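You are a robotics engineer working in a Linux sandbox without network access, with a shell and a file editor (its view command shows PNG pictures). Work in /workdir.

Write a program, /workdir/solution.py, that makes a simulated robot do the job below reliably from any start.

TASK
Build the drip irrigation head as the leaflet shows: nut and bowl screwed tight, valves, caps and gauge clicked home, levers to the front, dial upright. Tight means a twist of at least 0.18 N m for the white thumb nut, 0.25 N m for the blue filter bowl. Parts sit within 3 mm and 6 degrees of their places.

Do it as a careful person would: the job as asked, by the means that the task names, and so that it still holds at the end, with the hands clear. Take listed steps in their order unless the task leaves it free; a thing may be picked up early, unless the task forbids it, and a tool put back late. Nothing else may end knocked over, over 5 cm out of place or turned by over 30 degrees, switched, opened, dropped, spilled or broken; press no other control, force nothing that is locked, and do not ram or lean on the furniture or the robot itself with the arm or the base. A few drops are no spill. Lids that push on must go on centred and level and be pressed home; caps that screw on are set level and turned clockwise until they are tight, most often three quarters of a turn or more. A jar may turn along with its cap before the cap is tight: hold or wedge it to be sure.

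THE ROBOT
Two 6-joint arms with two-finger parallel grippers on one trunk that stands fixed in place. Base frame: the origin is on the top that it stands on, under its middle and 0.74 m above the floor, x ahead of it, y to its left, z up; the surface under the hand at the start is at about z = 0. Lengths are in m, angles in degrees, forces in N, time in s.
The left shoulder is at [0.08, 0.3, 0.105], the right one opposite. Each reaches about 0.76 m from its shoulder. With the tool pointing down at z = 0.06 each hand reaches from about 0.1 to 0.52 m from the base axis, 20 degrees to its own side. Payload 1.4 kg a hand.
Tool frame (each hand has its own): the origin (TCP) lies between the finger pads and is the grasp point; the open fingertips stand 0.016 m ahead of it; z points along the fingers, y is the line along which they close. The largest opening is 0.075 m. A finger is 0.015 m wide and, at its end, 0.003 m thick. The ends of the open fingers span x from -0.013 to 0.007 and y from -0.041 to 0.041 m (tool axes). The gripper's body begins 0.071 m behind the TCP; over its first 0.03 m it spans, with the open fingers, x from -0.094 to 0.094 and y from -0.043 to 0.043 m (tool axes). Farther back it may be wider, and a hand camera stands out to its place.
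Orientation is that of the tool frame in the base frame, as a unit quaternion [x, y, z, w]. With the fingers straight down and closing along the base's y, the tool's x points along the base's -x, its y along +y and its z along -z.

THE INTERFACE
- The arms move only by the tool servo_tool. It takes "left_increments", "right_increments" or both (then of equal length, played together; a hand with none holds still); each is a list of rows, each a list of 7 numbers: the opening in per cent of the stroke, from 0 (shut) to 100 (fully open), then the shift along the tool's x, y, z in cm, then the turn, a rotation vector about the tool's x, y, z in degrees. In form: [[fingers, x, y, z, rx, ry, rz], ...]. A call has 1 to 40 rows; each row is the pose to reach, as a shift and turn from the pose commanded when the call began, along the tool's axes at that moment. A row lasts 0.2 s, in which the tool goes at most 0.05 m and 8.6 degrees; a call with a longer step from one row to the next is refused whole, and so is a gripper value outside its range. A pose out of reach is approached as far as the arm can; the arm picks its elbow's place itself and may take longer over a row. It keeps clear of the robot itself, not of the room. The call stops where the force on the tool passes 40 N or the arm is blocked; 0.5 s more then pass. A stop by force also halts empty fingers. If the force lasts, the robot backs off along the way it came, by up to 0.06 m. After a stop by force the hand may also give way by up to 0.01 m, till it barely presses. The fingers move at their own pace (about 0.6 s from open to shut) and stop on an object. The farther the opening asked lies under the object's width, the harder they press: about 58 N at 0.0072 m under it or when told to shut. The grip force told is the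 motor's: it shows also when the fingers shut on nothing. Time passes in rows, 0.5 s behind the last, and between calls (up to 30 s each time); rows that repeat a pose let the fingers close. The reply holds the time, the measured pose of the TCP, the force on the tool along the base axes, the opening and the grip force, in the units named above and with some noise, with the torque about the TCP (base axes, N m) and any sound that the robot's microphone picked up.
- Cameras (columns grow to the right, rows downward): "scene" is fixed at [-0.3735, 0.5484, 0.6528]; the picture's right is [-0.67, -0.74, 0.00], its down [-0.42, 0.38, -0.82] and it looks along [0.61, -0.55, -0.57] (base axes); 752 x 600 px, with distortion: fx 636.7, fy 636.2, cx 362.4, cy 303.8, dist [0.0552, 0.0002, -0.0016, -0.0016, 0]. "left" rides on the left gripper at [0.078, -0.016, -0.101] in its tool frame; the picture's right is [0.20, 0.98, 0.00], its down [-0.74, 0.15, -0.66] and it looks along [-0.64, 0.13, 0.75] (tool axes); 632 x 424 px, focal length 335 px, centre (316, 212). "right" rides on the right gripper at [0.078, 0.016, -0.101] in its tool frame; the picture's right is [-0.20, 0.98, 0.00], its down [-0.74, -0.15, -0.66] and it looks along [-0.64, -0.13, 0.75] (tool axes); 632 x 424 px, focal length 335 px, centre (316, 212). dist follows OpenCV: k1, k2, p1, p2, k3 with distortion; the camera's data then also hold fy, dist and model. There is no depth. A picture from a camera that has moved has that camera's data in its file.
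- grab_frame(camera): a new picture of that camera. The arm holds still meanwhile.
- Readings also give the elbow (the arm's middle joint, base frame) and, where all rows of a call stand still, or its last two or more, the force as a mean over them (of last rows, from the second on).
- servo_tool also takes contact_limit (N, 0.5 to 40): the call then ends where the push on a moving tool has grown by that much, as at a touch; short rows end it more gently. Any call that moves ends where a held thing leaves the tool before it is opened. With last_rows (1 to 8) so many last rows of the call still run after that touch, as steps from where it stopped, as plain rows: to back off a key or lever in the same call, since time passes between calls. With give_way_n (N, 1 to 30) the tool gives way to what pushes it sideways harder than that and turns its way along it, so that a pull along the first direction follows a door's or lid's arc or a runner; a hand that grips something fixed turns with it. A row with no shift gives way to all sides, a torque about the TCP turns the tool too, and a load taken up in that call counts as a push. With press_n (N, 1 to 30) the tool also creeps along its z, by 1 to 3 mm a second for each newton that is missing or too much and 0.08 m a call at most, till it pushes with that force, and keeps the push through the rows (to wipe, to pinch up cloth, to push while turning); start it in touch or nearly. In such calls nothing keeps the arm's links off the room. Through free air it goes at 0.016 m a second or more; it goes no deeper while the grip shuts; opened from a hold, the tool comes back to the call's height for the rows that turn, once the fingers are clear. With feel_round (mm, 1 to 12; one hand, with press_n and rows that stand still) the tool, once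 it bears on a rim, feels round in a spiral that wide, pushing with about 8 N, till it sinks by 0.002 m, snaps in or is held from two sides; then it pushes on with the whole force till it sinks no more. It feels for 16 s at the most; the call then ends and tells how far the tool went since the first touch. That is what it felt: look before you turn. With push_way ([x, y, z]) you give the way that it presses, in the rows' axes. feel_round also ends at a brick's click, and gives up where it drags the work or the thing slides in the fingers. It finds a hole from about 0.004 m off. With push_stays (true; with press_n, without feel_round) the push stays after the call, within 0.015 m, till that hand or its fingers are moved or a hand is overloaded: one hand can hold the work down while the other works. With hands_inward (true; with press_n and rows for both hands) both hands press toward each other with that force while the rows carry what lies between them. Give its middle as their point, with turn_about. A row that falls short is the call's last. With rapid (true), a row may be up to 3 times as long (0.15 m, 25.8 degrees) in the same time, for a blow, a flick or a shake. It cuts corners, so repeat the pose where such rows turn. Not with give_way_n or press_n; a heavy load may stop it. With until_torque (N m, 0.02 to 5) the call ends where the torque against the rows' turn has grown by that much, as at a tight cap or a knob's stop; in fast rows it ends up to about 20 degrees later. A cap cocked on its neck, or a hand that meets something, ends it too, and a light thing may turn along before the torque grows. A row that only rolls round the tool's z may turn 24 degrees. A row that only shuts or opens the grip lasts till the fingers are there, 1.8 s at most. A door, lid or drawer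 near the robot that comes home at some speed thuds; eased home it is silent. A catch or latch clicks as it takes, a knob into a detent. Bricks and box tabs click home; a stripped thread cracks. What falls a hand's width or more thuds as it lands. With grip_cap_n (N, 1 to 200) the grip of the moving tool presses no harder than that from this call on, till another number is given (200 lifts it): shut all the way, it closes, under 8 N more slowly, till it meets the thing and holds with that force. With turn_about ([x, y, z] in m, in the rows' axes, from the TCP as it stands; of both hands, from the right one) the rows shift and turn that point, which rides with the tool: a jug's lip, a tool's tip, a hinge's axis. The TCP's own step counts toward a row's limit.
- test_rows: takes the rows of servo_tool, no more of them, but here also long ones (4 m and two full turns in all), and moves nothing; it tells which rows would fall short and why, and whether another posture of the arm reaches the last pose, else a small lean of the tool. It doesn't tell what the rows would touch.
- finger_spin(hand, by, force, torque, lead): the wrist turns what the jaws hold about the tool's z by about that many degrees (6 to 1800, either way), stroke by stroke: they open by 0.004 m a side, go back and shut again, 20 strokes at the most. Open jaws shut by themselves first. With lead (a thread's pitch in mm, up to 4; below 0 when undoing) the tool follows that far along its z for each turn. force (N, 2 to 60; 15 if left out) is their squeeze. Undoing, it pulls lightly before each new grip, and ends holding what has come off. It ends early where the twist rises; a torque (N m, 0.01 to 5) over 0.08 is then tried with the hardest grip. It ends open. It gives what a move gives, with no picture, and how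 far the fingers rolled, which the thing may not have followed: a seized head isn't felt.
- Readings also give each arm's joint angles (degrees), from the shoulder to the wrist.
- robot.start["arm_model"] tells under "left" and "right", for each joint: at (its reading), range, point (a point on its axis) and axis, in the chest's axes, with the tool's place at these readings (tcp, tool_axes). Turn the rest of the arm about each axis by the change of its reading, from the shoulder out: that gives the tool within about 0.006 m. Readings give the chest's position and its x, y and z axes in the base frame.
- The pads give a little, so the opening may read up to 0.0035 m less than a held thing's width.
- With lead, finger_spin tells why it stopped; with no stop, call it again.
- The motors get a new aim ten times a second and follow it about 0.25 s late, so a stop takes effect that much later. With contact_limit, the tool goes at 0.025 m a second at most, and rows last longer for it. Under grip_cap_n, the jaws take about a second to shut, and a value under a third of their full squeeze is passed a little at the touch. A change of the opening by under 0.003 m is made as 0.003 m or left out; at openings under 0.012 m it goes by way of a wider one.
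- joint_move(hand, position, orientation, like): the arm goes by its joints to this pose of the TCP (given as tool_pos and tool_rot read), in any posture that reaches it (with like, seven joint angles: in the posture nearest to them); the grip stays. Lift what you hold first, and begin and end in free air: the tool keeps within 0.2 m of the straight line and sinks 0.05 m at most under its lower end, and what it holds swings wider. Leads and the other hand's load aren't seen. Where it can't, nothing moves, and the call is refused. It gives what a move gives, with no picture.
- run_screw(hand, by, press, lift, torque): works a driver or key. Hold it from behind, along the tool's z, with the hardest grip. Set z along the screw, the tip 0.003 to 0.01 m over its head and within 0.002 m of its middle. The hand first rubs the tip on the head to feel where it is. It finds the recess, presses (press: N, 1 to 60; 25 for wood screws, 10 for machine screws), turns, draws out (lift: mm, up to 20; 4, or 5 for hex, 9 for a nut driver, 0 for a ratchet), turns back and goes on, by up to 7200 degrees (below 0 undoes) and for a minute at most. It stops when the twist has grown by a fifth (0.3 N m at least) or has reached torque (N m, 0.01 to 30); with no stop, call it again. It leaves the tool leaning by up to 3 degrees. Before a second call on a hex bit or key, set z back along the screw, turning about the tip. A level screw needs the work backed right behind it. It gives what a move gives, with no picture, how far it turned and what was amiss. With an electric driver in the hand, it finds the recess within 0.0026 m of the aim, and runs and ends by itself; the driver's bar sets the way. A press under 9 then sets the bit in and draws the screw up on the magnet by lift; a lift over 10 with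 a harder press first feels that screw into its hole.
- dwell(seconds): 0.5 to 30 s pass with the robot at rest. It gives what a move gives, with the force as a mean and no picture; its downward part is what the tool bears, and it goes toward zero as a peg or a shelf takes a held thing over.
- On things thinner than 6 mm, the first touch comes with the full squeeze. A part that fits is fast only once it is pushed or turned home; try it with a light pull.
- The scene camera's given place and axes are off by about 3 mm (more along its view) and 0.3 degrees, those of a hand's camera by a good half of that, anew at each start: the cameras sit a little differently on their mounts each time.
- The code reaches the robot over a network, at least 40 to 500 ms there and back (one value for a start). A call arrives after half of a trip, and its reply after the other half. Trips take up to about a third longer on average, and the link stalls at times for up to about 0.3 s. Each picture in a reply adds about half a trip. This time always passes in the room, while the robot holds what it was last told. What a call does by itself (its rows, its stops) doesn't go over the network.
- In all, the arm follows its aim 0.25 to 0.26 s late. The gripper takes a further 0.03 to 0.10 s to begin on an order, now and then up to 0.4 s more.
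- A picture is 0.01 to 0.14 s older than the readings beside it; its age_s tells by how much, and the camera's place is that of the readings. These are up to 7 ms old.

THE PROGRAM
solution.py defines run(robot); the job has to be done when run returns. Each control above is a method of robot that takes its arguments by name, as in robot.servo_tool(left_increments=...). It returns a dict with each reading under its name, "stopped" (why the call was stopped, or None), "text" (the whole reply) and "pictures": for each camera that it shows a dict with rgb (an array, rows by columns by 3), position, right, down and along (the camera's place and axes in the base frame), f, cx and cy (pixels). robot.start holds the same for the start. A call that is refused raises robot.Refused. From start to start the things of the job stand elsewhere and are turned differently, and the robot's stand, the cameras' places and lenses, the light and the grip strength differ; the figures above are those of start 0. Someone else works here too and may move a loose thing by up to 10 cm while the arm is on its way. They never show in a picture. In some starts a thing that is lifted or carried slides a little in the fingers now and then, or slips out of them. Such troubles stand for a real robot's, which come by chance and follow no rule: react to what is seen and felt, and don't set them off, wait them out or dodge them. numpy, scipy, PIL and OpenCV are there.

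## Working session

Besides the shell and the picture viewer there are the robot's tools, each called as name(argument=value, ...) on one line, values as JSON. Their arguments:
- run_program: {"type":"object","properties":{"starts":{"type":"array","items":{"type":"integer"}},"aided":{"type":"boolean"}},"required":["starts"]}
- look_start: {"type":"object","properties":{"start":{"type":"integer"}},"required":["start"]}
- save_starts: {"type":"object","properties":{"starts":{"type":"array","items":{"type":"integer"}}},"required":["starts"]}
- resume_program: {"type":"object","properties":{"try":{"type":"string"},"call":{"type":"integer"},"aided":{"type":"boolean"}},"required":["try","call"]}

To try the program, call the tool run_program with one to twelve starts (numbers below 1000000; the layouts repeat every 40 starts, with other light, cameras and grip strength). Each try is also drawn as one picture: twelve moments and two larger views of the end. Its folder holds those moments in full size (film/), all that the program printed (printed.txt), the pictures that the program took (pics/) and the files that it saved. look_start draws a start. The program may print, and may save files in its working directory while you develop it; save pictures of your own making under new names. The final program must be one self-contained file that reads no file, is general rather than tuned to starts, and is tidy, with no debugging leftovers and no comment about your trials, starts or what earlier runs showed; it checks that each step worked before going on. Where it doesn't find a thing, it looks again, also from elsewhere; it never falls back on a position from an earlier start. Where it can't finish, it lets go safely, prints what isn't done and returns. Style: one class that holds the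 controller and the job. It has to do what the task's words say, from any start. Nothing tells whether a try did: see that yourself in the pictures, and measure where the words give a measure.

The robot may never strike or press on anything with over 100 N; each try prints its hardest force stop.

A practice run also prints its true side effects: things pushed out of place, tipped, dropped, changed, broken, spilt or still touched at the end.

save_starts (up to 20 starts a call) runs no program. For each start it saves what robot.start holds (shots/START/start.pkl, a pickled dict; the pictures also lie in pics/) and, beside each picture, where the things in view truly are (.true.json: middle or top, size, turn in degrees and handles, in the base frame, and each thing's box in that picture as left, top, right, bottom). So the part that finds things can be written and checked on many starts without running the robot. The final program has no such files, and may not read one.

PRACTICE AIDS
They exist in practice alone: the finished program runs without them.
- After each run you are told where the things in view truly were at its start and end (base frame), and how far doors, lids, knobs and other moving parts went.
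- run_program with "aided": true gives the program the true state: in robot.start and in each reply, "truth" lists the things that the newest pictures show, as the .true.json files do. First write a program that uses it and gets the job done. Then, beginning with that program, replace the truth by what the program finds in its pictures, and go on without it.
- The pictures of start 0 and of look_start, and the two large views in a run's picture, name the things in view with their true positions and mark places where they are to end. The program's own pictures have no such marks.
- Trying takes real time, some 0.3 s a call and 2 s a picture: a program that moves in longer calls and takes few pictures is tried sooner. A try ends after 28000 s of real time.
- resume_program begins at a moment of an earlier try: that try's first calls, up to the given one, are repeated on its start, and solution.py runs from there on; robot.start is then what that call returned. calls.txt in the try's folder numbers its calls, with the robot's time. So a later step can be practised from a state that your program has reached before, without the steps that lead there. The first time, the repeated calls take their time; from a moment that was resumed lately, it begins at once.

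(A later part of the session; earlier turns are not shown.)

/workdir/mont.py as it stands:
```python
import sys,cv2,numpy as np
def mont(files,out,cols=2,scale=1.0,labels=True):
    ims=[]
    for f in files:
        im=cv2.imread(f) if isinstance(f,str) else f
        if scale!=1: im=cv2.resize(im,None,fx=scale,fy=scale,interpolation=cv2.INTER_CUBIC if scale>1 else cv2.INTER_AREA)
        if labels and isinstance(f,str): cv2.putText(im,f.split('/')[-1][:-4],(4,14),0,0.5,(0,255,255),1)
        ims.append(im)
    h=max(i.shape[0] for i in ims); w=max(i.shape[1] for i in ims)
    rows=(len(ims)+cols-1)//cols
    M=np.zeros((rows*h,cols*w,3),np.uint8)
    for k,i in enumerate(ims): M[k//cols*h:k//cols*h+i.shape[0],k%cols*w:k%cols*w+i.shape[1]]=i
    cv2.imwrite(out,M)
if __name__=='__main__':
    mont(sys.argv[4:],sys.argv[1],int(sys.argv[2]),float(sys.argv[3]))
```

```bash
cd /workdir; cat src/40_job.py
```

```text
# ---------------------------------------------------------------- the controller and the job

class Trouble(Exception):
    """A step that did not work."""


class Assembler:
    """Drives both arms, keeps a picture of the bench and works through the leaflet."""

    def __init__(self, robot):
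        self.robot = robot
        self.random = np.random.default_rng(1)
        self.arms = [self.make_arm("left", 1), self.make_arm("right", -1)]
        self.bench = None
        self.leaflet = joined()
        self.parts = []
        self.busy = None
        self.read(robot.start)
        for arm in self.arms:
            arm.aim = arm.q.copy()

    # ------------------------------------------------------------ readings and the arms' true places

    def make_arm(self, name, side):
        start = self.robot.start
        shoulder = np.array(start["arm_model"][name]["point"])
        base = np.array(start["chest position"]) + np.r_[shoulder[0, :2], shoulder[1, 2]]
        tool = pose(start[name + "_tool_pos"], Rotation.from_quat(start[name + "_tool_rot"]).as_matrix())
        return SimpleNamespace(
            name=name, side=side, base=base, mount=inverse(tool) @ make_view(start["pictures"][name]).pose,
            errors=np.zeros(len(ERROR_SPREAD)), doubt=spread(ERROR_SPREAD), sightings=[], local=None,
            q=None, aim=None, lags=np.outer([-1, 1], FRICTION), way=np.zeros(6), play=np.zeros(6),
            gap=STROKE, opening=STROKE, load=None, grasp=None)

    def read(self, reply):
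        """Takes in the readings; the tool's pose refines the coarser joint angles."""
        weights = np.r_[[1 / (0.1 * MM)] * 3, [1 / (0.06 * DEG)] * 3]
        for arm in self.arms:
            angles = np.delete(reply[arm.name + "_joint angles"], 2) - np.array([0, 0, 0, 0, 90, 0])
            q = angles * DEG * [-arm.side, 1, 1, 1, -arm.side, -arm.side]
            tool = pose(reply[arm.name + "_tool_pos"], Rotation.from_quat(reply[arm.name + "_tool_rot"]).as_matrix())
            slopes = weights[:, None] * jacobian(arm.base, q)
            miss = weights * twist_between(forward(arm.base, q)[0], tool)
            q = q + np.linalg.solve(slopes.T @ slopes + np.eye(6) / (0.035 * DEG) ** 2, slopes.T @ miss)
            if arm.q is not None:
                arm.play = np.clip(arm.play + (q - arm.q) / BACKLASH, -1, 1)
            arm.q, arm.gap = q, reply[arm.name + "_finger_gap"]
            arm.force = np.array(reply[arm.name + "_ft_force"])
        return reply

    @staticmethod
    def correction(arm, q):
        """The change of frame from the plain model to the truth, with what the last picture has added."""
        stand = motion(arm.base, arm.errors[24:30])
        if arm.local is None:
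            return stand
        away = length((np.reshape(q, (-1, 6))[0] - arm.local.q) * [1.5, 1.5, 1.5, 1, 1, 1])
        return motion(arm.local.pivot, arm.local.twist * np.exp(-(away / 0.9) ** 2)) @ stand

    def tool_of(self, arm, q=None):
        """Where the tool truly is, now or at those joint readings."""
        q = arm.q if q is None else q
        return self.correction(arm, q) @ forward(arm.base, true_angles(arm.errors, q, arm.play))[0]

    def angles_for(self, arm, tools):
        """The joint readings at which the tool truly is at those poses."""
        q = backward(arm.base, tools)
        for _ in range(2):
            plain = backward(arm.base, inverse(self.correction(arm, q)) @ tools)
            q = plain - (true_angles(arm.errors, q, arm.play) - q)
        return q

    # ------------------------------------------------------------ room to move

    def other(self, arm):
        return self.arms[arm is self.arms[0]]

    def frame(self):
        """The robot's mast and the feet of its arms."""
        stands = [motion(arm.base, arm.errors[24:30]) for arm in self.arms]
        feet = [apply(stand, arm.base * [1, 1, 0]) * [1, 1, 0] for stand, arm in zip(stands, self.arms)]
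        middle = np.mean(feet, 0) - self.arms[0].base * X
        return joined(placed(MAST, pose(middle)), *[placed(ARM_FOOT, pose(foot)) for foot in feet])

    @staticmethod
    def arm_solids(arm, q):
        """The arm's links and then its hand."""
        stand = motion(arm.base, arm.errors[24:30])
        tool, points, _ = forward(arm.base, true_angles(arm.errors, q, arm.play))
        links = [beam(points[k] - 0.04 * unit(points[k + 1] - points[k]),
                      points[k + 1] + 0.04 * unit(points[k + 1] - points[k]), radius)
                 for k, radius in ((1, 52), (2, 60), (3, 62))]
        return placed(joined(*links, placed(HAND, tool)), stand)

    def fixed_solids(self):
        fitted = [placed(part.kind.shape, part.pose) for part in self.parts if part.fitted]
        return joined(placed(FIXTURES, self.bench), *fitted)

    def loose_solids(self, but=None):
        held = [arm.load for arm in self.arms]
        return joined(*[placed(part.kind.shape, part.pose) for part in self.parts
                        if not part.fitted and part is not but and not any(part is load for load in held)])

    def obstacles(self, arm, but=None, parked=False):
        """All that the arm has to keep clear of, with the other arm where it is or as it is when parked."""
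        other = self.other(arm)
        fixtures = joined() if self.bench is None else placed(FIXTURES, self.bench)
        parts = [placed(part.kind.shape, part.pose) for part in self.parts
                 if part is not but and not any(part is a.load for a in self.arms)]
        posture = np.r_[55 * DEG * other.side, PARKED] if parked else other.q
        return joined(fixtures, *parts, self.leaflet, self.frame(), self.arm_solids(other, posture))

    def rooms(self, arm, q, solids, gap=None, load=None):
        """Distance from each ball of the arm, in each of the postures, to the solids, the bench and itself."""
        q = np.reshape(q, (-1, 6))
        tools, points, _ = forward(arm.base, true_angles(arm.errors, q, arm.play))
        stand = motion(arm.base, arm.errors[24:30])
        hand = hand_balls(arm.gap if gap is None else gap, arm.side)
        hand = hand if load is None else np.vstack([hand, load])
        links, link_radii = link_balls(apply(stand, points))
        centres = np.concatenate([apply(stand @ tools, hand[:, :3]), links], 1)
        room = np.minimum(distance_to(solids, centres.reshape(-1, 3)).reshape(centres.shape[:2]), centres[..., 2])
        upper = (points[:, 2] - points[:, 1])[:, None]
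        offset = centres[:, :len(hand)] - points[:, None, 1]
        along = np.clip((offset * upper).sum(-1, keepdims=True) / LINKS[1, 2] ** 2, 0, 1)
        own = np.minimum(length(offset - along * upper) - 0.052, length(offset) - 0.07)
        room[:, :len(hand)] = np.minimum(room[:, :len(hand)], own)
        return room - np.r_[hand[:, 3], link_radii]

    def clearance(self, arm, q, solids, gap=None, load=None):
        return self.rooms(arm, q, solids, gap, load).min(1)

    @staticmethod
    def load_balls(kind, grasp):
        heights = np.arange(0.003, kind.height, 0.015)
        radius = max(kind.width / 2, 0.016)
        return np.c_[apply(grasp, np.outer(heights, Z)), np.full(len(heights), radius)]

    def route(self, arm, goal):
        """Postures that lead to the goal through free air."""
        solids = self.obstacles(arm)
        load = None if arm.load is None else self.load_balls(arm.load.kind, arm.grasp)
        ends = np.array([arm.q, goal])
        end_room = self.clearance(arm, ends, solids, load=load)
        end_points = forward(arm.base, ends)[0][:, :3, 3]

        def shortfall(path):
            corners = np.array([arm.q] + path)
            steps = np.concatenate([np.linspace(a, b, 2 + int(np.abs(b - a).max() / (2.5 * DEG)))
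                                    for a, b in zip(corners, corners[1:])])
            away = length(forward(arm.base, steps)[0][:, None, :3, 3] - end_points)
            wanted = np.minimum((end_room - 0.002 + 0.2 * away).min(1), 0.025)
            return (wanted - self.clearance(arm, steps, solids, load=load)).max()

        paths = [[goal]] + [[raised(arm.q, a * DEG), raised(goal, b * DEG), goal] for a, b in
                            ((8, 8), (18, 18), (8, 25), (25, 8), (30, 30), (45, 45))]
        for _ in range(40):
            vias = [raised(q, self.random.uniform(0, 45) * DEG) + self.random.normal(0, 15 * DEG, 6) for q in ends]
            paths.append([*np.clip(vias, LOWEST, HIGHEST), goal])
        least = np.inf, None
        for path in paths:
            missing = shortfall(path)
            if missing <= 0:
                return path
            least = min(least, (missing, path), key=lambda pair: pair[0])
        if least[0] > 0.01:
            raise Trouble("there is no free way for the %s arm" % arm.name)
        return least[1]

    # ------------------------------------------------------------ moving

    def drive(self, arm, aims, pace=1.0, hold=1, **options):
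        """Plays joint aims as rows of the tool, and returns the last reply."""
        steps, last = [], arm.aim
        for aim in np.clip(aims, LOWEST - 0.8 * DEG, HIGHEST + 0.8 * DEG):
            tools = forward(arm.base, np.linspace(last, aim, 9))[0]
            twists = twist_between(tools[:-1], tools[1:])
            rows = 8 * max(length(twists[:, :3]).max() / 0.044, length(twists[:, 3:]).max() / (8 * DEG))
            steps += list(np.linspace(last, aim, 2 + int(rows / pace))[1:])
            last = aim
        steps += [last] * hold
        for first in range(0, len(steps), 40):
            chunk = np.array(steps[first:first + 40])
            moves = inverse(forward(arm.base, arm.aim)[0]) @ forward(arm.base, chunk)[0]
            rows = np.c_[np.full(len(chunk), 100 * arm.opening / STROKE), moves[:, :3, 3] * 100,
                         turn_vector(moves[:, :3, :3]) / DEG]
            reply = self.read(self.robot.servo_tool(**{arm.name + "_increments": rows.tolist()}, **options))
            arm.aim = chunk[-1]
            self.robot.note("aim", arm=arm.name, aim=arm.aim, q=arm.q, way=arm.way)  # dev
            if reply["stopped"]:
                arm.aim, arm.way = arm.q.copy(), np.zeros(6)
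                break
            if "out of reach" in reply["text"]:
                self.resume_control(arm)
                raise Trouble("the %s arm fell short" % arm.name)
        return reply

    def follow(self, arm, path, pace=1.0, hold=1, touching=False, **options):
        """Goes through the postures, leading each joint by as much as its friction holds it back."""
        aims, last, lead, turned_at = [], arm.q, arm.aim - arm.q, arm.q
        for q in path:
            way = np.where(np.abs(q - last) > 0.03 * DEG, np.sign(q - last), arm.way)
            turned_at = np.where(way != arm.way, last, turned_at)
            new_lead = np.where(way > 0, arm.lags[1], arm.lags[0]) * np.abs(way)
            if np.abs(q - last).max() < 15 * DEG and np.abs(new_lead - lead).max() > 0.4 * DEG:
                aims.append(last + new_lead)
            aims.append(q + new_lead)
            last, lead, arm.way = q, new_lead, way
        reply = self.drive(arm, aims, pace, hold, **options)
        moved = (arm.q - turned_at) * arm.way
        arm.play = np.where(moved > 2 * BACKLASH, arm.way, arm.play)
        if not touching and not reply["stopped"]:
            lag = np.clip((arm.aim - arm.q) * arm.way, 0.2 * FRICTION, 2.6 * FRICTION) * arm.way
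            for row, sign in enumerate((-1, 1)):
                arm.lags[row] = np.where((moved > 0.25 * DEG) & (arm.way == sign), lag, arm.lags[row])
        return reply

    def travel(self, arm, goal, pace=1.0):
        reply = self.follow(arm, self.route(arm, goal), pace, hold=2)
        if reply["stopped"] or np.abs(arm.q - goal).max() > 6 * DEG:
            raise Trouble("the %s arm was held up on its way" % arm.name)

    def glide(self, arm, goal, pace=0.35, **options):
        """Takes the tool to its goal along a straight line."""
        start = self.tool_of(arm)
        twist = twist_between(start, goal)
        count = 1 + int(max(length(twist[:3]) / 0.012, length(twist[3:]) / (4 * DEG)))
        tools = np.array([nudged(start, twist * (k + 1) / count) for k in range(count)])
        return self.follow(arm, list(self.angles_for(arm, tools)), pace, **options)

    def arrive(self, arm, goal, way, point=PADS, within=0.8 * MM):
        """Brings the tool to its goal along the way given, and then trims the place of that point.

        A joint at rest sticks and then jumps, so all joints take a short run-up. Only the first joint and
        the wrist run smoothly enough for the trimming.
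        """
        q, before = self.angles_for(arm, np.array([goal, shifted(goal, -0.008 * way)]))
        run_up = np.where(q >= before, 1, -1) * np.maximum(np.abs(q - before), RUN_UP)
        run_up[[0, 4, 5]] = np.where(np.abs(q - before) < RUN_UP / 2, RUN_UP, run_up)[[0, 4, 5]]
        self.follow(arm, [q - run_up, q - 0.5 * run_up, q], hold=2)
        self.trim(arm, goal, way, point, within)

    def trim(self, arm, goal, way, point, within):
        across = np.eye(3) - np.outer(way, way)
        for _ in range(4):
            place = apply(self.tool_of(arm), point)
            miss = across @ (apply(goal, point) - place)
            self.robot.note("miss", miss=miss)  # dev
            if length(miss) < within:
                return
            step = np.zeros(6)
            step[[0, 3]] = np.linalg.lstsq(across @ jacobian(arm.base, arm.q, place)[:3, [0, 3]], miss, rcond=None)[0]
            step = np.clip(step, -1.2 * DEG, 1.2 * DEG)
            turned = (np.abs(step) > 0.06 * DEG) & (np.sign(step) != arm.way)
            arm.way = np.where(turned, np.sign(step), arm.way)
            lead = np.where(turned, 0.8 * np.where(step > 0, arm.lags[1], arm.lags[0]), arm.aim - arm.q)
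            self.drive(arm, [arm.q + step + lead], hold=2)
        self.robot.note("miss", miss=across @ (apply(goal, point) - apply(self.tool_of(arm), point)))  # dev

    def leaning(self, arm, tool, point):
        """Joint readings that bring the point where that pose has it, with the tool leaning if it has to."""
        pivot = apply(tool, point)
        axis = np.cross(unit((pivot - arm.base) * [1, 1, 0]), Z)
        q = self.angles_for(arm, np.array([motion(pivot, np.r_[0, 0, 0, lean * DEG * axis]) @ tool
                                           for lean in range(0, 40, 2)]))
        return q[np.argmax(np.minimum(room_in_joints(q), 1.5 * DEG))]

    def set_fingers(self, arm, opening, rows=2, **options):
        arm.opening = float(np.clip(opening, 0, STROKE))
        return self.drive(arm, [arm.aim], hold=rows - 1, **options)

    def resume_control(self, arm):
        """Makes the arm's aim known again, after the robot has moved it in a way of its own."""
        goal = np.clip(arm.q, LOWEST, HIGHEST)
        tool = forward(arm.base, goal)[0]
        self.read(self.robot.joint_move(hand=arm.name, position=tool[:3, 3].tolist(),
                                        orientation=Rotation.from_matrix(tool[:3, :3]).as_quat().tolist()))
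        arm.aim, arm.way = goal, np.zeros(6)

    # ------------------------------------------------------------ looking

    def aim_view(self, arm, view, camera):
        view.pose = camera
        view.screens = hand_screens(camera @ inverse(nudged(arm.mount, arm.errors[30:])), arm.gap)

    def look(self, arm):
        """A picture by the hand's camera, whose place is found from the fixtures that it shows."""
        reply = self.robot.grab_frame(camera=arm.name)
        self.truth = reply.get("truth")  # dev
        view = make_view(reply["pictures"][arm.name])
        arm.q = backward(arm.base, view.pose @ inverse(arm.mount))
        guess = self.tool_of(arm) @ nudged(arm.mount, arm.errors[30:])
        pivot = guess[:3, 3] + 0.15 * guess[:3, 2]
        slopes = camera_model(arm, arm.q, arm.play, pivot)[1]
        doubt = 2 * (slopes @ arm.doubt @ slopes.T + UNEXPLAINED)
        self.aim_view(arm, view, guess)
        shape = placed(self.fixed_solids(), pose(-pivot))
        view.robot = joined(self.frame(), self.arm_solids(arm, arm.q)[:1], self.arm_solids(self.other(arm), self.other(arm).q))
        others = joined(self.loose_solids(), view.robot, self.leaflet)
        if arm.load is not None:
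            others = joined(others, placed(arm.load.kind.shape, self.tool_of(arm) @ arm.grasp))
        reach = 2.5 * view.f * (np.sqrt(np.trace(doubt[3:, 3:])) + np.sqrt(np.trace(doubt[:3, :3])) / 0.25) / 2
        reach = int(np.clip(reach, 6, 66))
        fits = []
        for roll in (0, -3.5, 3.5) if reach > 30 else (0,):
            start = pose(pivot, turn(roll * DEG * guess[:3, 2]))
            fit = fit_model(view, shape, start, doubt, others, reach, (10, 6, 4, 2.5, 2) if reach > 12 else (4, 2.5, 2))
            fits.append((fit, start))
        fit, start = max(fits, key=lambda pair: pair[0].score)
        view.anchored = fit.score > 0.42 and fit.count > 60 and fit.surprise < 6
        if view.anchored:
            pull = -(fit.information + np.linalg.inv(doubt)) @ fit.drift
            arm.sightings.append((arm.q, arm.play, pivot, pose(pivot) @ inverse(start) @ guess, fit.information, pull))
            calibrate(arm)
            self.aim_view(arm, view, self.tool_of(arm) @ nudged(arm.mount, arm.errors[30:]))
        print("  look", arm.name, "score %.2f n %d reach %d surprise %.1f" % (fit.score, fit.count, reach, fit.surprise), "moved", (twist_between(pose(pivot), view.pose @ inverse(guess) @ pose(pivot)) / np.r_[[MM] * 3, [DEG] * 3]).round(1))  # dev
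        self.robot.note("look", robot=view.robot, leaflet=self.leaflet, arm=arm.name, camera=view.pose, q=arm.q, play=arm.play, gap=arm.gap, bench=self.bench, tool=self.tool_of(arm), score=fit.score, anchored=view.anchored, sighting=arm.sightings[-1] if view.anchored else None, load=None if arm.load is None else (arm.load.kind.name, arm.grasp), parts=[(p.kind.name, p.pose, p.fitted) for p in self.parts if p is not arm.load])  # dev
        return view

    def viewpoints(self, arm, points):
        """Postures high over the bench, and which of the points the camera sees well from each."""
        q = self.random.uniform(np.array([-115, -35, 45, 35, -35, -110]) * DEG,
                                np.array([115, 45, 125, 86, 35, 110]) * DEG, (2500, 6))
        tools = forward(arm.base, q)[0]
        cameras = tools @ arm.mount
        keep = (tools[:, 2, 3] > 0.2) & (cameras[:, 2, 3] < 0.42) & (cameras[:, 2, 2] < -0.45)
        keep &= (arm.side * tools[:, 1, 3] > -0.05) & (np.abs(tools[:, 1, 3] - self.bench[1, 3]) < 0.7)
        q, cameras = q[keep], cameras[keep]
        keep = self.clearance(arm, q, self.obstacles(arm, parked=True)) > 0.035
        q, cameras = q[keep], cameras[keep]
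        local = apply(inverse(cameras), points)
        across, down = np.moveaxis(local[..., :2] / np.maximum(local[..., 2:], 1e-3), -1, 0)
        seen = (np.abs(across) < 0.82) & (down > -0.52) & ((down < -0.2) | (np.abs(across) < 0.12) & (down < 0.25))
        seen &= (length(local) < 0.48) & (cameras[:, None, 2, 3] > 0.62 * length(local))
        return q, seen

    def visit(self, arm, q):
        """Looks from that posture, with open fingers and the other arm out of the way."""
        self.take_over(arm)
        arm.opening = STROKE
        self.travel(arm, q)
        return self.look(arm)

    def park(self, arm, swing=55 * DEG):
        self.travel(arm, np.r_[swing * arm.side, PARKED])

    def take_over(self, arm):
        """Leaves the bench to this arm."""
        self.busy, other = arm, self.other(arm)
        if np.abs(other.q - np.r_[55 * DEG * other.side, PARKED]).max() > 5 * DEG:
            self.park(other)

    # ------------------------------------------------------------ getting its bearings

    def scene_view(self, reply):
        view = make_view(reply["pictures"]["scene"])
        view.robot = joined(self.frame(), *[self.arm_solids(arm, arm.q) for arm in self.arms])
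        return view

    def find_bench(self):
        """Finds the manifold, with the rack and the ring's stand, and the leaflet in the scene camera's pictures."""
        views = [self.scene_view(self.robot.start)]
        for arm in self.arms:
            self.follow(arm, [raised(arm.q, 15 * DEG)])
        seeds = [pose([0.26, y, 0]) for y in np.arange(-0.35, 0.36, 0.14)]
        doubt = spread([0.01, 0.01, 0.002], [0.3 * DEG, 0.3 * DEG, 2 * DEG])
        for swing in (55, 5, 95, 30):
            for arm in self.arms:
                self.park(arm, swing * DEG)
            views.append(self.scene_view(self.robot.grab_frame(camera="scene")))
            fits = [search_bench(view, FIXTURES, seeds, (0.12, 0.08), view.robot, doubt) for view in views[-2:]]
            fit = max(fits, key=lambda fit: fit.score * min(fit.count, 300))
            bench = pose(fit.pose[:3, 3] * [1, 1, 0], about(2, turn_vector(fit.pose[:3, :3])[2]))
            place, sure = find_leaflet(views, [hidden_by(view, view.robot) for view in views], fit.pose)
            print("bench %.2f %d leaflet %.2f" % (fit.score, fit.count, sure), place[:2, 3], turn_vector(place[:3, :3])[2] / DEG)  # dev
            if fit.score > 0.5 and fit.count > 150:
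                self.bench, self.leaflet = bench, placed(LEAFLET, bench @ inverse(fit.pose) @ place)
                if sure > 0.15:
                    break
        if self.bench is None:
            raise Trouble("the manifold was not found")
        self.robot.note("bench", bench=self.bench, leaflet=bench @ inverse(fit.pose) @ place, sure=sure)  # dev

    def find_errors(self, arm):
        """Looks at the fixtures from postures that lie far apart, which shows the arm's errors."""
        self.take_over(arm)
        marks = apply(self.bench, np.vstack([lattice([0], np.arange(-0.2, 0.31, 0.04), [0.03]), RACK_HOLES]))
        q, seen = self.viewpoints(arm, marks)
        apart = np.full(len(q), 1.3)
        for attempt in range(12):
            if len(arm.sightings) == 4:
                return
            if attempt in (4, 8) and len(arm.sightings) < 2:
                arm.errors, arm.doubt, arm.sightings, arm.local = 0 * arm.errors, spread(ERROR_SPREAD), [], None
            best = np.argmax(np.minimum(seen.sum(1), 9) / 9 + 0.5 * apart - 0.1 * length(q - arm.q))
            apart = np.minimum(apart, length(q - q[best]))
            self.visit(arm, q[best])
        if len(arm.sightings) < 2:
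            raise Trouble("the %s hand's camera does not make out the manifold" % arm.name)

    # ------------------------------------------------------------ finding the parts

    def search(self, found, near=None):
        """Looks over the bench from ever new places, at first near the point given, until found() holds."""
        spans = [np.arange(low, high, 0.025) for low, high in BENCH_TOP.T]
        points = apply(self.bench, lattice(*spans, [0.015]))
        points = points[distance_to(joined(self.leaflet, self.frame()), points) > 0.01]
        middle, span = (self.bench[:3, 3], 0.45) if near is None else (near, 0.12)
        worth = np.exp(-(length(points - middle) / span) ** 2) + 0.01
        options = [(arm, *self.viewpoints(arm, points)) for arm in self.arms]
        for _ in range(24):
            if found():
                return True
            merits = [seen @ worth / (3 + length(q - arm.q) + 2 * (arm is not self.busy)) for arm, q, seen in options]
            side = int(merits[1].max(initial=0) > merits[0].max(initial=0))
            (arm, q, seen), best = options[side], merits[side].argmax()
            view = self.visit(arm, q[best])
            self.take_stock(view)
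            worth[seen[best]] *= np.where(in_sight(view, points[seen[best]], joined(view.robot, self.fixed_solids())),
                                          0.03, 0.5)
            seen[best] = False
        return found()

    def take_stock(self, view):
        pass
```

```bash
cd /workdir; cat dev/old_tail.txt dev/x_common.py dev/x_starts.py dev/e9.py dev/e10.py; cat dev/util.py; grep -h bench runs/021_*/dbg.txt
```

```text
    # ------------------------------------------------------------ choosing a grasp

    def grasp_costs(self, arm, part, place, grasps, shifts, gap):
        """What speaks against each grasp of the part at that place, and at the shifts (up, back) from it."""
        tools = place @ grasps
        costs = np.full(len(tools), np.inf)
        chosen = np.nonzero((tools[:, 2, 2] < -np.cos(56 * DEG)) & (np.abs(tools[:, 2, 1]) < 0.3))[0]
        stages = np.array([shifted(tools[chosen], up * Z - back * tools[chosen, :3, 2]) for up, back in shifts])
        q = backward(arm.base, stages)
        near = room_in_joints(q).min(0) > -6 * DEG
        chosen, stages = chosen[near], stages[:, near]
        if not len(chosen):
            return costs
        q = self.angles_for(arm, stages)
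        spare = room_in_joints(q).min(0)
        rooms = self.rooms(arm, q, self.obstacles(arm, but=part), gap).reshape(q.shape[:2] + (-1,)).min(0)
        rooms[:, FINGERTIP_BALLS:] -= 0.002
        cost = 2 * np.maximum(1 - spare / (7 * DEG), 0) ** 2 + 0.4 * (np.maximum(1 - rooms / 0.014, 0) ** 2).sum(1)
        cost += (np.arccos(-tools[chosen, 2, 2].clip(-1, 1)) / (40 * DEG)) ** 2 + (tools[chosen, 2, 1] / 0.15) ** 2
        cost += 0.15 * (q[0, :, 5] / (90 * DEG)) ** 2 + (length(stages[0, :, :2, 3] - arm.base[:2]) / 0.45) ** 4
        costs[chosen] = np.where((spare > 1.0 * DEG) & (rooms.min(1) > 0), cost, np.inf)
        return costs

    # ------------------------------------------------------------ picking up

    def refit(self, view, part, doubt, search):
        others = joined(self.fixed_solids(), self.loose_solids(but=part))
        return fit_model(view, part.kind.shape, part.pose, doubt, others, search)

    def fit_load(self, arm, view):
        """Measures how the held part sits in the fingers."""
        tool = self.tool_of(arm)
        frame = np.kron(np.eye(2), tool[:3, :3])
        kind, guess = arm.load.kind, tool @ arm.grasp
        others = joined(self.fixed_solids(), self.loose_solids())
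        doubt = spread_at(spread([2 * MM, 1.5 * MM, 1.5 * MM], [(5 if kind is RING else 1) * DEG, 4 * DEG, 2 * DEG]), tool @ pose(PADS), guess[:3, 3])
        fit = fit_model(view, kind.shape, guess, doubt, others, 10)
        print("  load", kind.name, "score %.2f n %d surprise %.1f" % (fit.score, fit.count, fit.surprise), (frame.T @ twist_between(guess, fit.pose)) / np.r_[[MM] * 3, [DEG] * 3])  # dev
        self.robot.note("load", pose=fit.pose)  # dev
        if fit.score > 0.3:
            arm.grasp = inverse(tool) @ fit.pose
        return fit
KIND_OF={'ring':RING,'pack':PACK,'nut':NUT,'cap':CAP,'bowl':BOWL,'gauge':GAUGE,'head':HEAD}
def truth_parts(A,truth):
    """dev: parts from the truth, in the program's world frame"""
    o=[t for t in truth if 'ring' in t['name']][0]['centre']
    M=A.bench@pose([-o[0]-0.02,-o[1]+0.29,0])
    for t in truth:
        w=t['name'].split(); k=VALVES[w[0]] if w[-1]=='valve' else KIND_OF.get(w[-1])
        if k is None: continue
        c=np.array(t['centre'],float)
        if t['tilt']==0:
            c[2]=t['foot_top_z'][0]
            if w[-1]=='valve': c[0]+=0.008
            p=pose(c,about(2,(t['yaw']+90)*DEG))
        else:
            p=pose(c,about(2,t['yaw']*DEG)@about(1,t['tilt']*DEG))@pose([0,0,-k.height/2])
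        A.parts.append(SimpleNamespace(kind=k,pose=M@p,fitted=False))
def calibrate_arms(A,n=4,arms=None):
    pts=apply(A.bench,np.array([[x,y,0.02] for x in (0,0.13) for y in np.arange(-0.3,0.25,0.05)]))
    for arm in A.arms: A.park(arm)
    for arm in arms or A.arms:
        q,seen=A.viewpoints(arm,pts); used=[]
        for k in range(n):
            far=np.min([length(q-u) for u in used],0) if used else 0
            i=np.argmax(np.minimum(seen.sum(1),12)/12+0.5*np.minimum(far,1.3)-0.1*length(q-arm.q))
            used.append(q[i]); A.travel(arm,q[i]); A.look(arm)
        print(arm.name,'errors',arm.errors[:6]/DEG,arm.errors[24:27]/MM,arm.errors[27:30]/DEG,arm.errors[30:33]/MM)
        A.park(arm)
def down(p,yaw,tilt=0): return pose(p,about(2,yaw*DEG)@about(1,(180-tilt)*DEG))
def radial(arm,p): return np.arctan2(p[1]-arm.base[1],p[0]-arm.base[0])/DEG
AZ=np.arange(24)*15*DEG; TI=np.arange(-170,181,10)*DEG
def extra(r): return {k:v for k,v in r.items() if not k.startswith(('left','right','chest','pictures','text','truth','t')) and v}
def tr(A,w,z=0): print('TRUTH',[(t['centre'],t['yaw'],t['tilt'],t['foot_top_z']) for t in A.truth if w in t['name'] and t['centre'][2]>z])
def tru(r,w,z=0): return [(t['centre'],t['yaw'],t['tilt'],t['foot_top_z']) for t in r.get('truth',[]) if w in t['name'] and t['centre'][2]>z]
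def tail(r): return ' | '.join(l for l in r['text'].splitlines() if not l.startswith(('left_','right_','chest','t:','left j','right j')))
def direct(A,part,seat,entry,free=True,tilts=TI,arms=None,dial=0):
    k=part.kind; G=grasps_of(k,AZ,tilts); best=None
    for arm in arms or A.arms:
        c1=A.grasp_costs(arm,part,part.pose,G,((0,0),(0,0.055),(0.03,0)),min(k.width+0.014,STROKE)).reshape(24,-1)
        c2=A.grasp_costs(arm,part,seat,G,((0,0),(entry+0.012,0),(0,0.02)),k.width+0.006).reshape(24,-1)
        for r in (range(24) if k.turns==0 or not free else range(0,24,24//k.turns)):
            c=c1+np.roll(c2,-r,0); i=np.argmin(c)
            if best is None or c.flat[i]<best[0]: best=(c.flat[i],arm,G[i],seat@pose(axes=about(2,AZ[r])),AZ[i//len(tilts)]/DEG,tilts[i%len(tilts)]/DEG)
    print('PLAN',k.name,'cost %.1f'%best[0],best[1].name,'az',best[4],'tilt',best[5]); return best[1:4]
def misses(robot,n): return ['%.1f'%(length(x[1]['miss'])/MM) for x in robot.log[n:] if x[0]=='note:miss']
def pick(A,arm,part,G,force=200):
    k=part.kind; T=part.pose@G; way=T[:3,2]
    arm.opening=min(k.width+0.014,STROKE)
    A.travel(arm,A.angles_for(arm,shifted(T,-0.055*way))); v=A.look(arm)
    upright=abs(part.pose[2,2])>0.99
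    f=A.refit(v,part,spread([4*MM,4*MM,0.5*MM],[0.2*DEG,0.2*DEG,0.01*DEG if upright and k.turns==0 else 5*DEG]),14)
    print('  refit score %.2f n %d'%(f.score,f.count),twist_between(part.pose,f.pose)/np.r_[[MM]*3,[DEG]*3]); 
    if f.score>0.3: part.pose=f.pose
    T=part.pose@G; n=len(A.robot.log)
    A.arrive(arm,shifted(T,-0.02*way),way,within=1.0*MM); A.glide(arm,T,hold=2)
    print('  at grasp',misses(A.robot,n),twist_between(T,A.tool_of(arm))/np.r_[[MM]*3,[DEG]*3])
    r=A.set_fingers(arm,0,rows=4,grip_cap_n=force); print('  gap',arm.gap,r[arm.name+'_grip_force'],tail(r))
    arm.load=part; arm.grasp=inverse(A.tool_of(arm))@part.pose; arm.grasp[1,3]=0
    A.glide(arm,shifted(A.tool_of(arm),0.03*Z)); print('  lifted gap',arm.gap)
def hover(A,arm,seat,entry,offset=(0,0,0)):
    foot=lambda: arm.grasp[:3,3]
    goal=lambda h: shifted(seat,(entry+h)*Z+offset)@inverse(arm.grasp)
    A.travel(arm,A.angles_for(arm,goal(0.014))); A.fit_load(arm,A.look(arm)); n=len(A.robot.log)
    A.arrive(arm,goal(0.004),-Z,foot(),0.6*MM); A.fit_load(arm,A.look(arm))
    A.trim(arm,goal(0.003),-Z,foot(),0.4*MM); print('  hover',misses(A.robot,n),where(A,arm,seat))
    return goal
def where(A,arm,seat): return twist_between(seat,A.tool_of(arm)@arm.grasp)/np.r_[[MM]*3,[DEG]*3]
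def let_go(A,arm,back=0.025):
    part=arm.load; part.pose=A.tool_of(arm)@arm.grasp
    A.drive(arm,[arm.q]); arm.way=np.zeros(6)
    r=A.set_fingers(arm,part.kind.width+0.012,rows=3); arm.load=None; T=A.tool_of(arm)
    r2=A.glide(arm,shifted(T,-back*T[:3,2])); print('  released',tail(r),tail(r2))
def push(A,arm,base_aim,force):
    J=jacobian(arm.base,arm.q)
    return A.drive(arm,[base_aim+J[:3].T@(-force*Z)/STIFFNESS],pace=0.25,hold=2)
def named(A,kind,near=None):
    c=[p for p in A.parts if p.kind is kind and not p.fitted]
    return min(c,key=lambda p:length(p.pose[:3,3]-(A.bench[:3,3] if near is None else near)))
STARTS={(np.float64(-0.37), np.float64(0.55), np.float64(0.65)): 0, (np.float64(-0.24), np.float64(0.68), np.float64(1.22)): 1, (np.float64(-0.14), np.float64(0.85), np.float64(1.08)): 2, (np.float64(-0.35), np.float64(-1.31), np.float64(1.12)): 3, (np.float64(-0.03), np.float64(-1.08), np.float64(0.97)): 4, (np.float64(-0.69), np.float64(-1.19), np.float64(0.75)): 5, (np.float64(-0.7), np.float64(-1.16), np.float64(1.22)): 6, (np.float64(0.11), np.float64(-0.28), np.float64(1.14)): 7, (np.float64(-0.22), np.float64(-1.07), np.float64(1.49)): 8, (np.float64(0.07), np.float64(-1.24), np.float64(0.85)): 9, (np.float64(-0.01), np.float64(-0.88), np.float64(0.71)): 10, (np.float64(-0.18), np.float64(0.85), np.float64(1.09)): 11, (np.float64(-0.12), np.float64(-0.29), np.float64(0.93)): 12, (np.float64(-0.57), np.float64(0.86), np.float64(1.06)): 13, (np.float64(-0.01), np.float64(-0.48), np.float64(1.12)): 14, (np.float64(-0.4), np.float64(1.37), np.float64(0.65)): 15, (np.float64(-0.09), np.float64(0.03), np.float64(0.64)): 16, (np.float64(-0.34), np.float64(0.61), np.float64(0.7)): 17, (np.float64(-0.56), np.float64(-0.85), np.float64(1.43)): 18, (np.float64(-0.38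), np.float64(-0.55), np.float64(1.07)): 19, (np.float64(-0.25), np.float64(-0.34), np.float64(0.91)): 20, (np.float64(0.12), np.float64(0.08), np.float64(1.12)): 21, (np.float64(-0.19), np.float64(0.64), np.float64(0.78)): 22, (np.float64(-0.01), np.float64(0.77), np.float64(1.22)): 23, (np.float64(-0.17), np.float64(-0.33), np.float64(0.93)): 24, (np.float64(-0.26), np.float64(-0.82), np.float64(0.45)): 25, (np.float64(-0.09), np.float64(-0.08), np.float64(1.48)): 26, (np.float64(-0.23), np.float64(1.32), np.float64(0.44)): 27, (np.float64(-0.54), np.float64(-1.24), np.float64(1.14)): 28, (np.float64(-0.19), np.float64(-1.27), np.float64(0.51)): 29, (np.float64(-0.3), np.float64(-0.36), np.float64(0.89)): 30, (np.float64(-0.67), np.float64(-1.07), np.float64(1.14)): 31, (np.float64(0.07), np.float64(0.45), np.float64(0.9)): 32, (np.float64(-0.38), np.float64(0.73), np.float64(1.22)): 33, (np.float64(-0.06), np.float64(0.36), np.float64(0.96)): 34, (np.float64(-0.13), np.float64(0.42), np.float64(0.86)): 35, (np.float64(-0.57), np.float64(1.21), np.float64(1.06)): 36, (np.float64(-0.19), np.float64(-1.0), np.float64(1.13)): 37, (np.float64(-0.25), np.float64(-0.85), np.float64(1.05)): 38, (np.float64(-0.08), np.float64(-0.98), np.float64(1.43)): 39}
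def start_no(robot):
    p=np.array(robot.start["pictures"]["scene"]["position"]); return STARTS[min(STARTS,key=lambda k:length(p-k))]
TIP=np.array([0,0,0.0133])
def ring_test(A,robot):
    arms=A.arms[:1]; calibrate_arms(A,arms=arms); arm=arms[0]
    part=named(A,RING); home=part.pose; at=lambda z: A.bench@pose([0,FILTER_Y*MM,z]); seat=at(0.049)
    show=lambda w,r: print(w,where(A,arm,seat),'gap',arm.gap,arm.force,tru(r,'ring'),tail(r))
    G=np.array([pose([0,0,0.004],about(2,a)@about(1,np.pi))@pose(-TIP+[0,s*0.026,0]) for s in (-1,1) for a in AZ])
    c1=A.grasp_costs(arm,part,shifted(home,0.003*Z),G,((0,0),(0,0.05)),0.02).reshape(2,24)
    c2=A.grasp_costs(arm,part,at(0.14),G,((0,0),),0.005).reshape(2,24)
    c3=A.grasp_costs(arm,part,at(0.08),G,((0,0),),0.005).reshape(2,24); print(c2.min(1),c3.min(1))
    if not np.isfinite(c2.min()): c2=np.array([[-room_in_joints(q) for q in A.angles_for(arm,at(0.1)@G)]]).reshape(2,24)
    s=np.argmin(c1.min(1)+c2.min(1)); G1=G[24*s+c1[s].argmin()]; G2=G[24*s+c2[s].argmin()]
    T=home@G1; arm.opening=0.022; n=len(robot.log)
    A.travel(arm,A.angles_for(arm,shifted(T,0.05*Z))); A.look(arm); A.arrive(arm,shifted(T,0.008*Z),-Z); A.look(arm); print(misses(robot,n))
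    A.glide(arm,shifted(T,-0.002*Z),hold=2,touching=True)
    A.set_fingers(arm,0,rows=4,grip_cap_n=200)
    arm.load=part; arm.grasp=inverse(G1)
    A.glide(arm,shifted(T,0.03*Z),hold=2); A.fit_load(arm,A.look(arm)); print('gap',arm.gap)
    if arm.gap<0.002: return
    seat=seat@G2@inverse(G1); d=-(seat@G1)[:3,0]
    goal=lambda z,e=0,t=0: nudged(seat,np.r_[(z-0.049)*Z+e*d,t*DEG*np.cross(Z,d)])@inverse(arm.grasp)
    foot=lambda: arm.grasp[:3,3]
    A.travel(arm,A.leaning(arm,goal(0.158),foot())); A.fit_load(arm,A.look(arm))
    show('above',A.follow(arm,[A.leaning(arm,goal(z,0.003,8),foot()) for z in (0.14,0.12,0.10,0.088)],0.35,hold=2)); A.fit_load(arm,A.look(arm)); n=len(robot.log)
    A.arrive(arm,goal(0.079,0.003,8),-Z,foot(),0.5*MM); A.fit_load(arm,A.look(arm));  A.trim(arm,goal(0.079,0.003,8),-Z,foot(),0.5*MM); print(misses(robot,n),where(A,arm,seat))
    for a in ((0.068,0.003,8),(0.066,-0.003,7),(0.064,-0.004,0),(0.064,0,0)): show(a,A.glide(arm,goal(*a),hold=2,touching=True))
    A.fit_load(arm,A.look(arm)); print(where(A,arm,seat))
    A.drive(arm,[arm.q]); arm.way=np.zeros(6)
    show('open',A.set_fingers(arm,0.013,rows=3))
    show('away',A.glide(arm,shifted(A.tool_of(arm),0.04*Z),hold=2)); arm.load=None; A.look(arm)
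def lower(A,arm,goal,seat,hs,w):
    for h in hs:
        r=A.glide(arm,goal(h),hold=2,touching=True); print('  down',h,where(A,arm,seat),arm.force,tru(r,w,0.04),tail(r))
def strokes(A,arm,seat,w,width,n,force,start,span=100,step=20):
    """own strokes about the seat's axis; the hand holds the part on entry"""
    for k in range(n):
        T0=A.tool_of(arm); c=seat[:3,3]
        done=0
        while done<span:
            done+=step
            r=A.follow(arm,[A.angles_for(arm,shifted(motion(c,np.r_[0,0,0,0,0,-a*DEG])@T0,-0.004*Z)) for a in np.arange(done-step+5,done+1,5)],0.5,hold=2,touching=True)
            got=-turn_vector(A.tool_of(arm)[:3,:3]@T0[:3,:3].T)[2]/DEG
            lagt=np.linalg.solve(jacobian(arm.base,arm.q,c).T,(arm.aim-arm.q)*STIFFNESS)
            print('  turn',k,done,'got %.1f'%got,'z %.1f'%((A.tool_of(arm)[2,3])/MM),'Tz',r[arm.name+'_wrist_torque'][2],'lagT %.2f'%lagt[5],arm.force,'gap',arm.gap,tru(r,w,0.04),tail(r))
            if done-got>2.5 and step>2: step=2
            if done-got>start or r['stopped'] or 'crack' in r['text']: return
        A.drive(arm,[arm.q]); arm.way=np.zeros(6); A.set_fingers(arm,width+0.014,rows=3)
        T1=A.tool_of(arm); back=pose(np.r_[T0[:2,3],T1[2,3]],T0[:3,:3])
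        A.glide(arm,back,0.8,hold=2); A.set_fingers(arm,0,rows=4,grip_cap_n=force)
def first_azimuth(A,arm,seat,z,tilt=0,j6=-50):
    T=np.array([down(apply(seat,[0,0,z]),a,tilt)@pose(-PADS) for a in range(0,360,5)]); q=A.angles_for(arm,T)
    return T[np.argmin(np.abs(q[:,5]-j6*DEG))]
def screw_test(A,robot,own):
    arms=A.arms[:1]; calibrate_arms(A,arms=arms); arm=arms[0]
    at=lambda z: A.bench@pose([0,FILTER_Y*MM,z])
    for k in range(4):
        z=0.071+0.014*k
        if not [p for p in A.parts if p.kind is PACK and not p.fitted]: break
        part=named(A,PACK); arm,G,seat=direct(A,part,at(z),0.14-z,arms=arms); pick(A,arm,part,G,20)
        goal=hover(A,arm,seat,0.14-z); lower(A,arm,goal,seat,[h for h in (-0.016,) if h>z-0.14]+[z-0.14],'pack'); let_go(A,arm,max(0.02,0.15-z)); part.fitted=True; part.pose=seat
    part=named(A,NUT); arm,G,seat=direct(A,part,at(0.127),0.013,tilts=np.array([0.]),arms=arms)
    G0=seat@G; seat=first_azimuth(A,arm,seat,NUT.grip)@inverse(G)
    pick(A,arm,part,G,30)
    goal=hover(A,arm,seat,0.013); lower(A,arm,goal,seat,(-0.003,-0.008,-0.013),'nut'); A.fit_load(arm,A.look(arm)); print(where(A,arm,seat))
    if own: strokes(A,arm,seat,'nut',0.036,10,40,14)
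    else:
        for k in range(3):
            r=A.read(robot.finger_spin(hand=arm.name,by=720,force=15,torque=0.3,lead=2)); print('SPIN',r['t'],where(A,arm,seat),arm.q/DEG,arm.gap,tru(r,'nut'),tail(r))
            if r['stopped']: break
        A.resume_control(arm)
    arm.load=None; A.set_fingers(arm,0.05,rows=3); A.glide(arm,shifted(A.tool_of(arm),0.012*Z)); A.look(arm); tr(A,'nut')
def bowl_test(A,robot,own):
    arms=A.arms[:1]; calibrate_arms(A,arms=arms); arm=arms[0]
    at=lambda z: A.bench@pose([0,FILTER_Y*MM,z])
    part=named(A,BOWL); arm,G,seat=direct(A,part,at(0.058),0.145-0.058,arms=arms); pick(A,arm,part,G,200)
    goal=hover(A,arm,seat,0.145-0.058); lower(A,arm,goal,seat,(-0.03,-0.06),'bowl'); A.fit_load(arm,A.look(arm)); A.arrive(arm,goal(-0.07),-Z,arm.grasp[:3,3],0.4*MM); lower(A,arm,goal,seat,(-0.075,-0.08,-0.086),'bowl')
    let_go(A,arm,0.06); A.look(arm); tr(A,'bowl'); part.pose=shifted(seat,0.01*Z)
    T=first_azimuth(A,arm,seat,0.075); arm.opening=0.072
    A.travel(arm,A.leaning(arm,shifted(T,0.055*Z),PADS)); A.follow(arm,[A.leaning(arm,shifted(T,z*Z),PADS) for z in (0.04,0.025,0.012)],0.35); A.look(arm); A.arrive(arm,T,-Z)
    if own: A.set_fingers(arm,0,rows=4,grip_cap_n=40); strokes(A,arm,seat,'bowl',0.054,10,40,14)
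    else:
        for k in range(3):
            r=A.read(robot.finger_spin(hand=arm.name,by=720,force=20,torque=0.4,lead=3)); print('SPIN',r['t'],A.tool_of(arm)[:3,3]/MM,arm.q/DEG,arm.gap,tru(r,'bowl'),tail(r))
            if r['stopped']: break
        A.resume_control(arm)
    A.set_fingers(arm,0.072,rows=3); A.follow(arm,[A.leaning(arm,shifted(T,z*Z),PADS) for z in (0.012,0.025,0.04,0.06)],0.35); A.look(arm); tr(A,'bowl')
    t=[t for t in A.truth if 'bowl' in t['name']][0]; part.pose=at(t['foot_top_z'][0]-0.001); part.fitted=True; top=t['foot_top_z'][1]
    if [p for p in A.parts if p.kind is CAP]: push_test(A,named(A,CAP),at(top-0.011),0.01,arms,'cap')
def push_test(A,part,seat,entry,arms,w):
    arm,G,seat=direct(A,part,seat,entry,arms=arms); pick(A,arm,part,G)
    goal=hover(A,arm,seat,entry); lower(A,arm,goal,seat,(-0.004,-0.010),w); A.fit_load(arm,A.look(arm)); aim=arm.aim
    for F in (5,10,15,20,25,30,35):
        r=push(A,arm,aim,F); print('  push',F,where(A,arm,seat),arm.force,tru(r,w,0.05),tail(r),extra(r))
        if r['stopped'] or 'heard' in r['text']: break
    let_go(A,arm); part.fitted=True; part.pose=seat; A.look(arm); tr(A,w,0.05)
def go(robot):
    A=Assembler(robot); A.find_bench(); truth_parts(A,robot.start['truth']); s=start_no(robot)
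    if s in (0,3,5): ring_test(A,robot)
    if s in (13,2): screw_test(A,robot,s==2)
    if s in (9,7): bowl_test(A,robot,s==9)
    if s==1:
        arms=A.arms[1:]; calibrate_arms(A,arms=arms); at=lambda y,z: A.bench@pose([0,y*MM,z])
        push_test(A,named(A,GAUGE),at(GAUGE_Y,0.043),0.014,arms,'gauge')
        push_test(A,named(A,VALVES['green']),at(-176,0.043),0.014,arms,'green')
        push_test(A,named(A,HEAD),at(-176,0.098),0.013,arms,'head')
def lower(A,arm,goal,seat,hs,w):
    for h in hs:
        r=A.glide(arm,goal(h),hold=2,touching=True); print('  down',h,where(A,arm,seat),arm.force,tru(r,w,0.04),tail(r))
def stroke_tools(A,arm,c,z,tilt=0):
    az=np.arange(540,-540,-5); T=np.array([down(np.r_[c[:2],z],a,tilt)@pose(-PADS) for a in az]); q=A.angles_for(arm,T)
    ok=room_in_joints(q)>2*DEG; best=(0,0)
    for i in range(len(az)):
        j=i
        while j+1<len(az) and ok[j+1] and ok[j] and abs(q[j+1,5]-q[j,5])<0.3: j+=1
        if j-i>best[1]-best[0]: best=(i,j)
    print('stroke',q[best[0]]/DEG,q[best[1]]/DEG,(best[1]-best[0])*5)
    return T[best[0]:best[1]+1]
def strokes(A,arm,c,z,w,width,n,forces):
    T=stroke_tools(A,arm,c,z); level=0
    for k in range(n):
        A.glide(arm,T[0],0.8,hold=2) if k==0 else A.follow(arm,list(A.angles_for(arm,T[:i+1][::-1])),0.8,hold=2)
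        A.trim(arm,T[0],-Z,PADS,0.8*MM)
        r=A.set_fingers(arm,0,rows=5,grip_cap_n=forces[level]); print('grip',forces[level],arm.gap,r[arm.name+'_grip_force'],tru(r,w,0.04))
        i=0; step=4; high=0
        while i+step<len(T):
            r=A.follow(arm,list(A.angles_for(arm,shifted(T[i+1:i+step+1],-0.004*Z))),0.5,hold=2,touching=True); i+=step
            lag=arm.aim-arm.q
            lagt=np.linalg.solve(jacobian(arm.base,arm.q).T,lag*STIFFNESS)
            print('  turn',k,i*5,'off',twist_between(T[i],A.tool_of(arm))/np.r_[[MM]*3,[DEG]*3],'lag',lag/DEG,'Tz',r[arm.name+'_wrist_torque'][2],'lagT %.2f'%lagt[5],'gap',arm.gap,tru(r,w,0.04),tail(r))
            if r['stopped'] or 'crack' in r['text']: return
            if lag[5]>1.8*DEG: step=1; high+=1
            if high>5: break
        A.drive(arm,[arm.q]); arm.way=np.zeros(6); r=A.set_fingers(arm,width+0.014,rows=3); print('open',tru(r,w,0.04))
        if high>5: level+=1
        if level==len(forces): break
def screw_test(A,robot,arms):
    calibrate_arms(A,arms=arms); arm=arms[0]
    at=lambda z: A.bench@pose([0,FILTER_Y*MM,z])
    for k in range(4):
        z=0.071+0.014*k
        if not [p for p in A.parts if p.kind is PACK and not p.fitted]: break
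        part=named(A,PACK); arm,G,seat=direct(A,part,at(z),0.14-z,arms=arms); pick(A,arm,part,G,20)
        goal=hover(A,arm,seat,0.14-z); lower(A,arm,goal,seat,[h for h in (-0.016,) if h>z-0.14]+[z-0.14],'pack'); let_go(A,arm,max(0.02,0.15-z)); part.fitted=True; part.pose=seat
    part=named(A,NUT); arm,G,seat=direct(A,part,at(0.127),0.013,tilts=np.array([0.]),arms=arms)
    seat=stroke_tools(A,arm,seat[:3,3],0.15)[0]@inverse(G); seat[2,3]=0.127
    pick(A,arm,part,G,30)
    goal=hover(A,arm,seat,0.013); lower(A,arm,goal,seat,(-0.003,-0.008),'nut')
    A.drive(arm,[arm.q]); arm.way=np.zeros(6); A.set_fingers(arm,0.05,rows=3); arm.load=None
    strokes(A,arm,seat[:3,3],0.142,'nut',0.036,16,(10,20,35,200))
    A.set_fingers(arm,0.05,rows=3); A.glide(arm,shifted(A.tool_of(arm),0.012*Z)); A.look(arm); tr(A,'nut')
def bowl_test(A,robot,arms):
    calibrate_arms(A,arms=arms); arm=arms[0]
    at=lambda z: A.bench@pose([0,FILTER_Y*MM,z])
    part=named(A,BOWL); arm,G,seat=direct(A,part,at(0.058),0.145-0.058,arms=arms); pick(A,arm,part,G,200)
    goal=hover(A,arm,seat,0.145-0.058); lower(A,arm,goal,seat,(-0.03,-0.06),'bowl'); A.fit_load(arm,A.look(arm)); A.arrive(arm,goal(-0.07),-Z,arm.grasp[:3,3],0.4*MM); lower(A,arm,goal,seat,(-0.075,-0.08,-0.086),'bowl')
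    let_go(A,arm,0.06); A.look(arm); tr(A,'bowl'); part.pose=shifted(seat,0.01*Z)
    T=stroke_tools(A,arm,seat[:3,3],0.118)[0]; arm.opening=0.072
    A.travel(arm,A.leaning(arm,shifted(T,0.075*Z),PADS)); A.follow(arm,[A.leaning(arm,shifted(T,z*Z),PADS) for z in (0.055,0.04,0.025,0.012)],0.35); A.look(arm); A.arrive(arm,T,-Z)
    strokes(A,arm,seat[:3,3],0.118,'bowl',0.056,16,(10,20,35,200))
    A.set_fingers(arm,0.072,rows=3); T=A.tool_of(arm); A.follow(arm,[A.leaning(arm,shifted(T,z*Z),PADS) for z in (0.012,0.025,0.04,0.06)],0.35); A.look(arm); tr(A,'bowl')
def go(robot):
    A=Assembler(robot); A.find_bench(); truth_parts(A,robot.start['truth']); s=start_no(robot)
    if s in (13,2): screw_test(A,robot,A.arms[:1])
    else: bowl_test(A,robot,A.arms[:1])
import sys; sys.path.insert(0,'/workdir'); sys.path.insert(0,'/workdir/dev')
import numpy as np, cv2, json, pickle, glob
from scipy.spatial.transform import Rotation as Rot
from mont import mont
np.set_printoptions(precision=4,suppress=True,linewidth=190)
def loadpic(png):
    d=json.load(open(png[:-4]+'.json')); d['rgb']=cv2.imread(png)[:,:,::-1].copy(); return d
def truth(s):
    th={}
    for c in ['scene','left','right']:
        for t in json.load(open(f'/workdir/shots/{s}/pics/000_{c}.true.json'))['things']:
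            th[(t['name'],tuple(t['centre']))]=t
    return list(th.values())
def origin(s):
    c=[t for t in truth(s%40) if 'ring' in t['name']][0]['centre']
    return np.array([c[0]+0.02,c[1]-0.29,0])
def proj(d,P):
    R=np.array([d['right'],d['down'],d['along']]); X=(np.asarray(P)-d['position'])@R.T
    K=np.array([[d['f'],0,d['cx']],[0,d.get('fy',d['f']),d['cy']],[0,0,1]])
    return cv2.projectPoints(X.reshape(-1,3),np.zeros(3),np.zeros(3),K,np.array(d.get('dist',[0]*5),float))[0].reshape(X.shape[:-1]+(2,))
bench 0.79 408 leaflet 1.12 [ 0.51 -0.35] 5.5
bench 0.66 500 leaflet 0.30 [0.58 0.05] 7.0
bench 0.78 486 leaflet 1.48 [0.45 0.05] -3.5
bench 0.58 440 leaflet 0.59 [ 0.57 -0.03] 0.0
bench 0.70 348 leaflet 1.39 [0.56 0.05] 6.499999999999999
bench 0.68 320 leaflet 0.96 [ 0.54 -0.16] -0.9999999999999998
```

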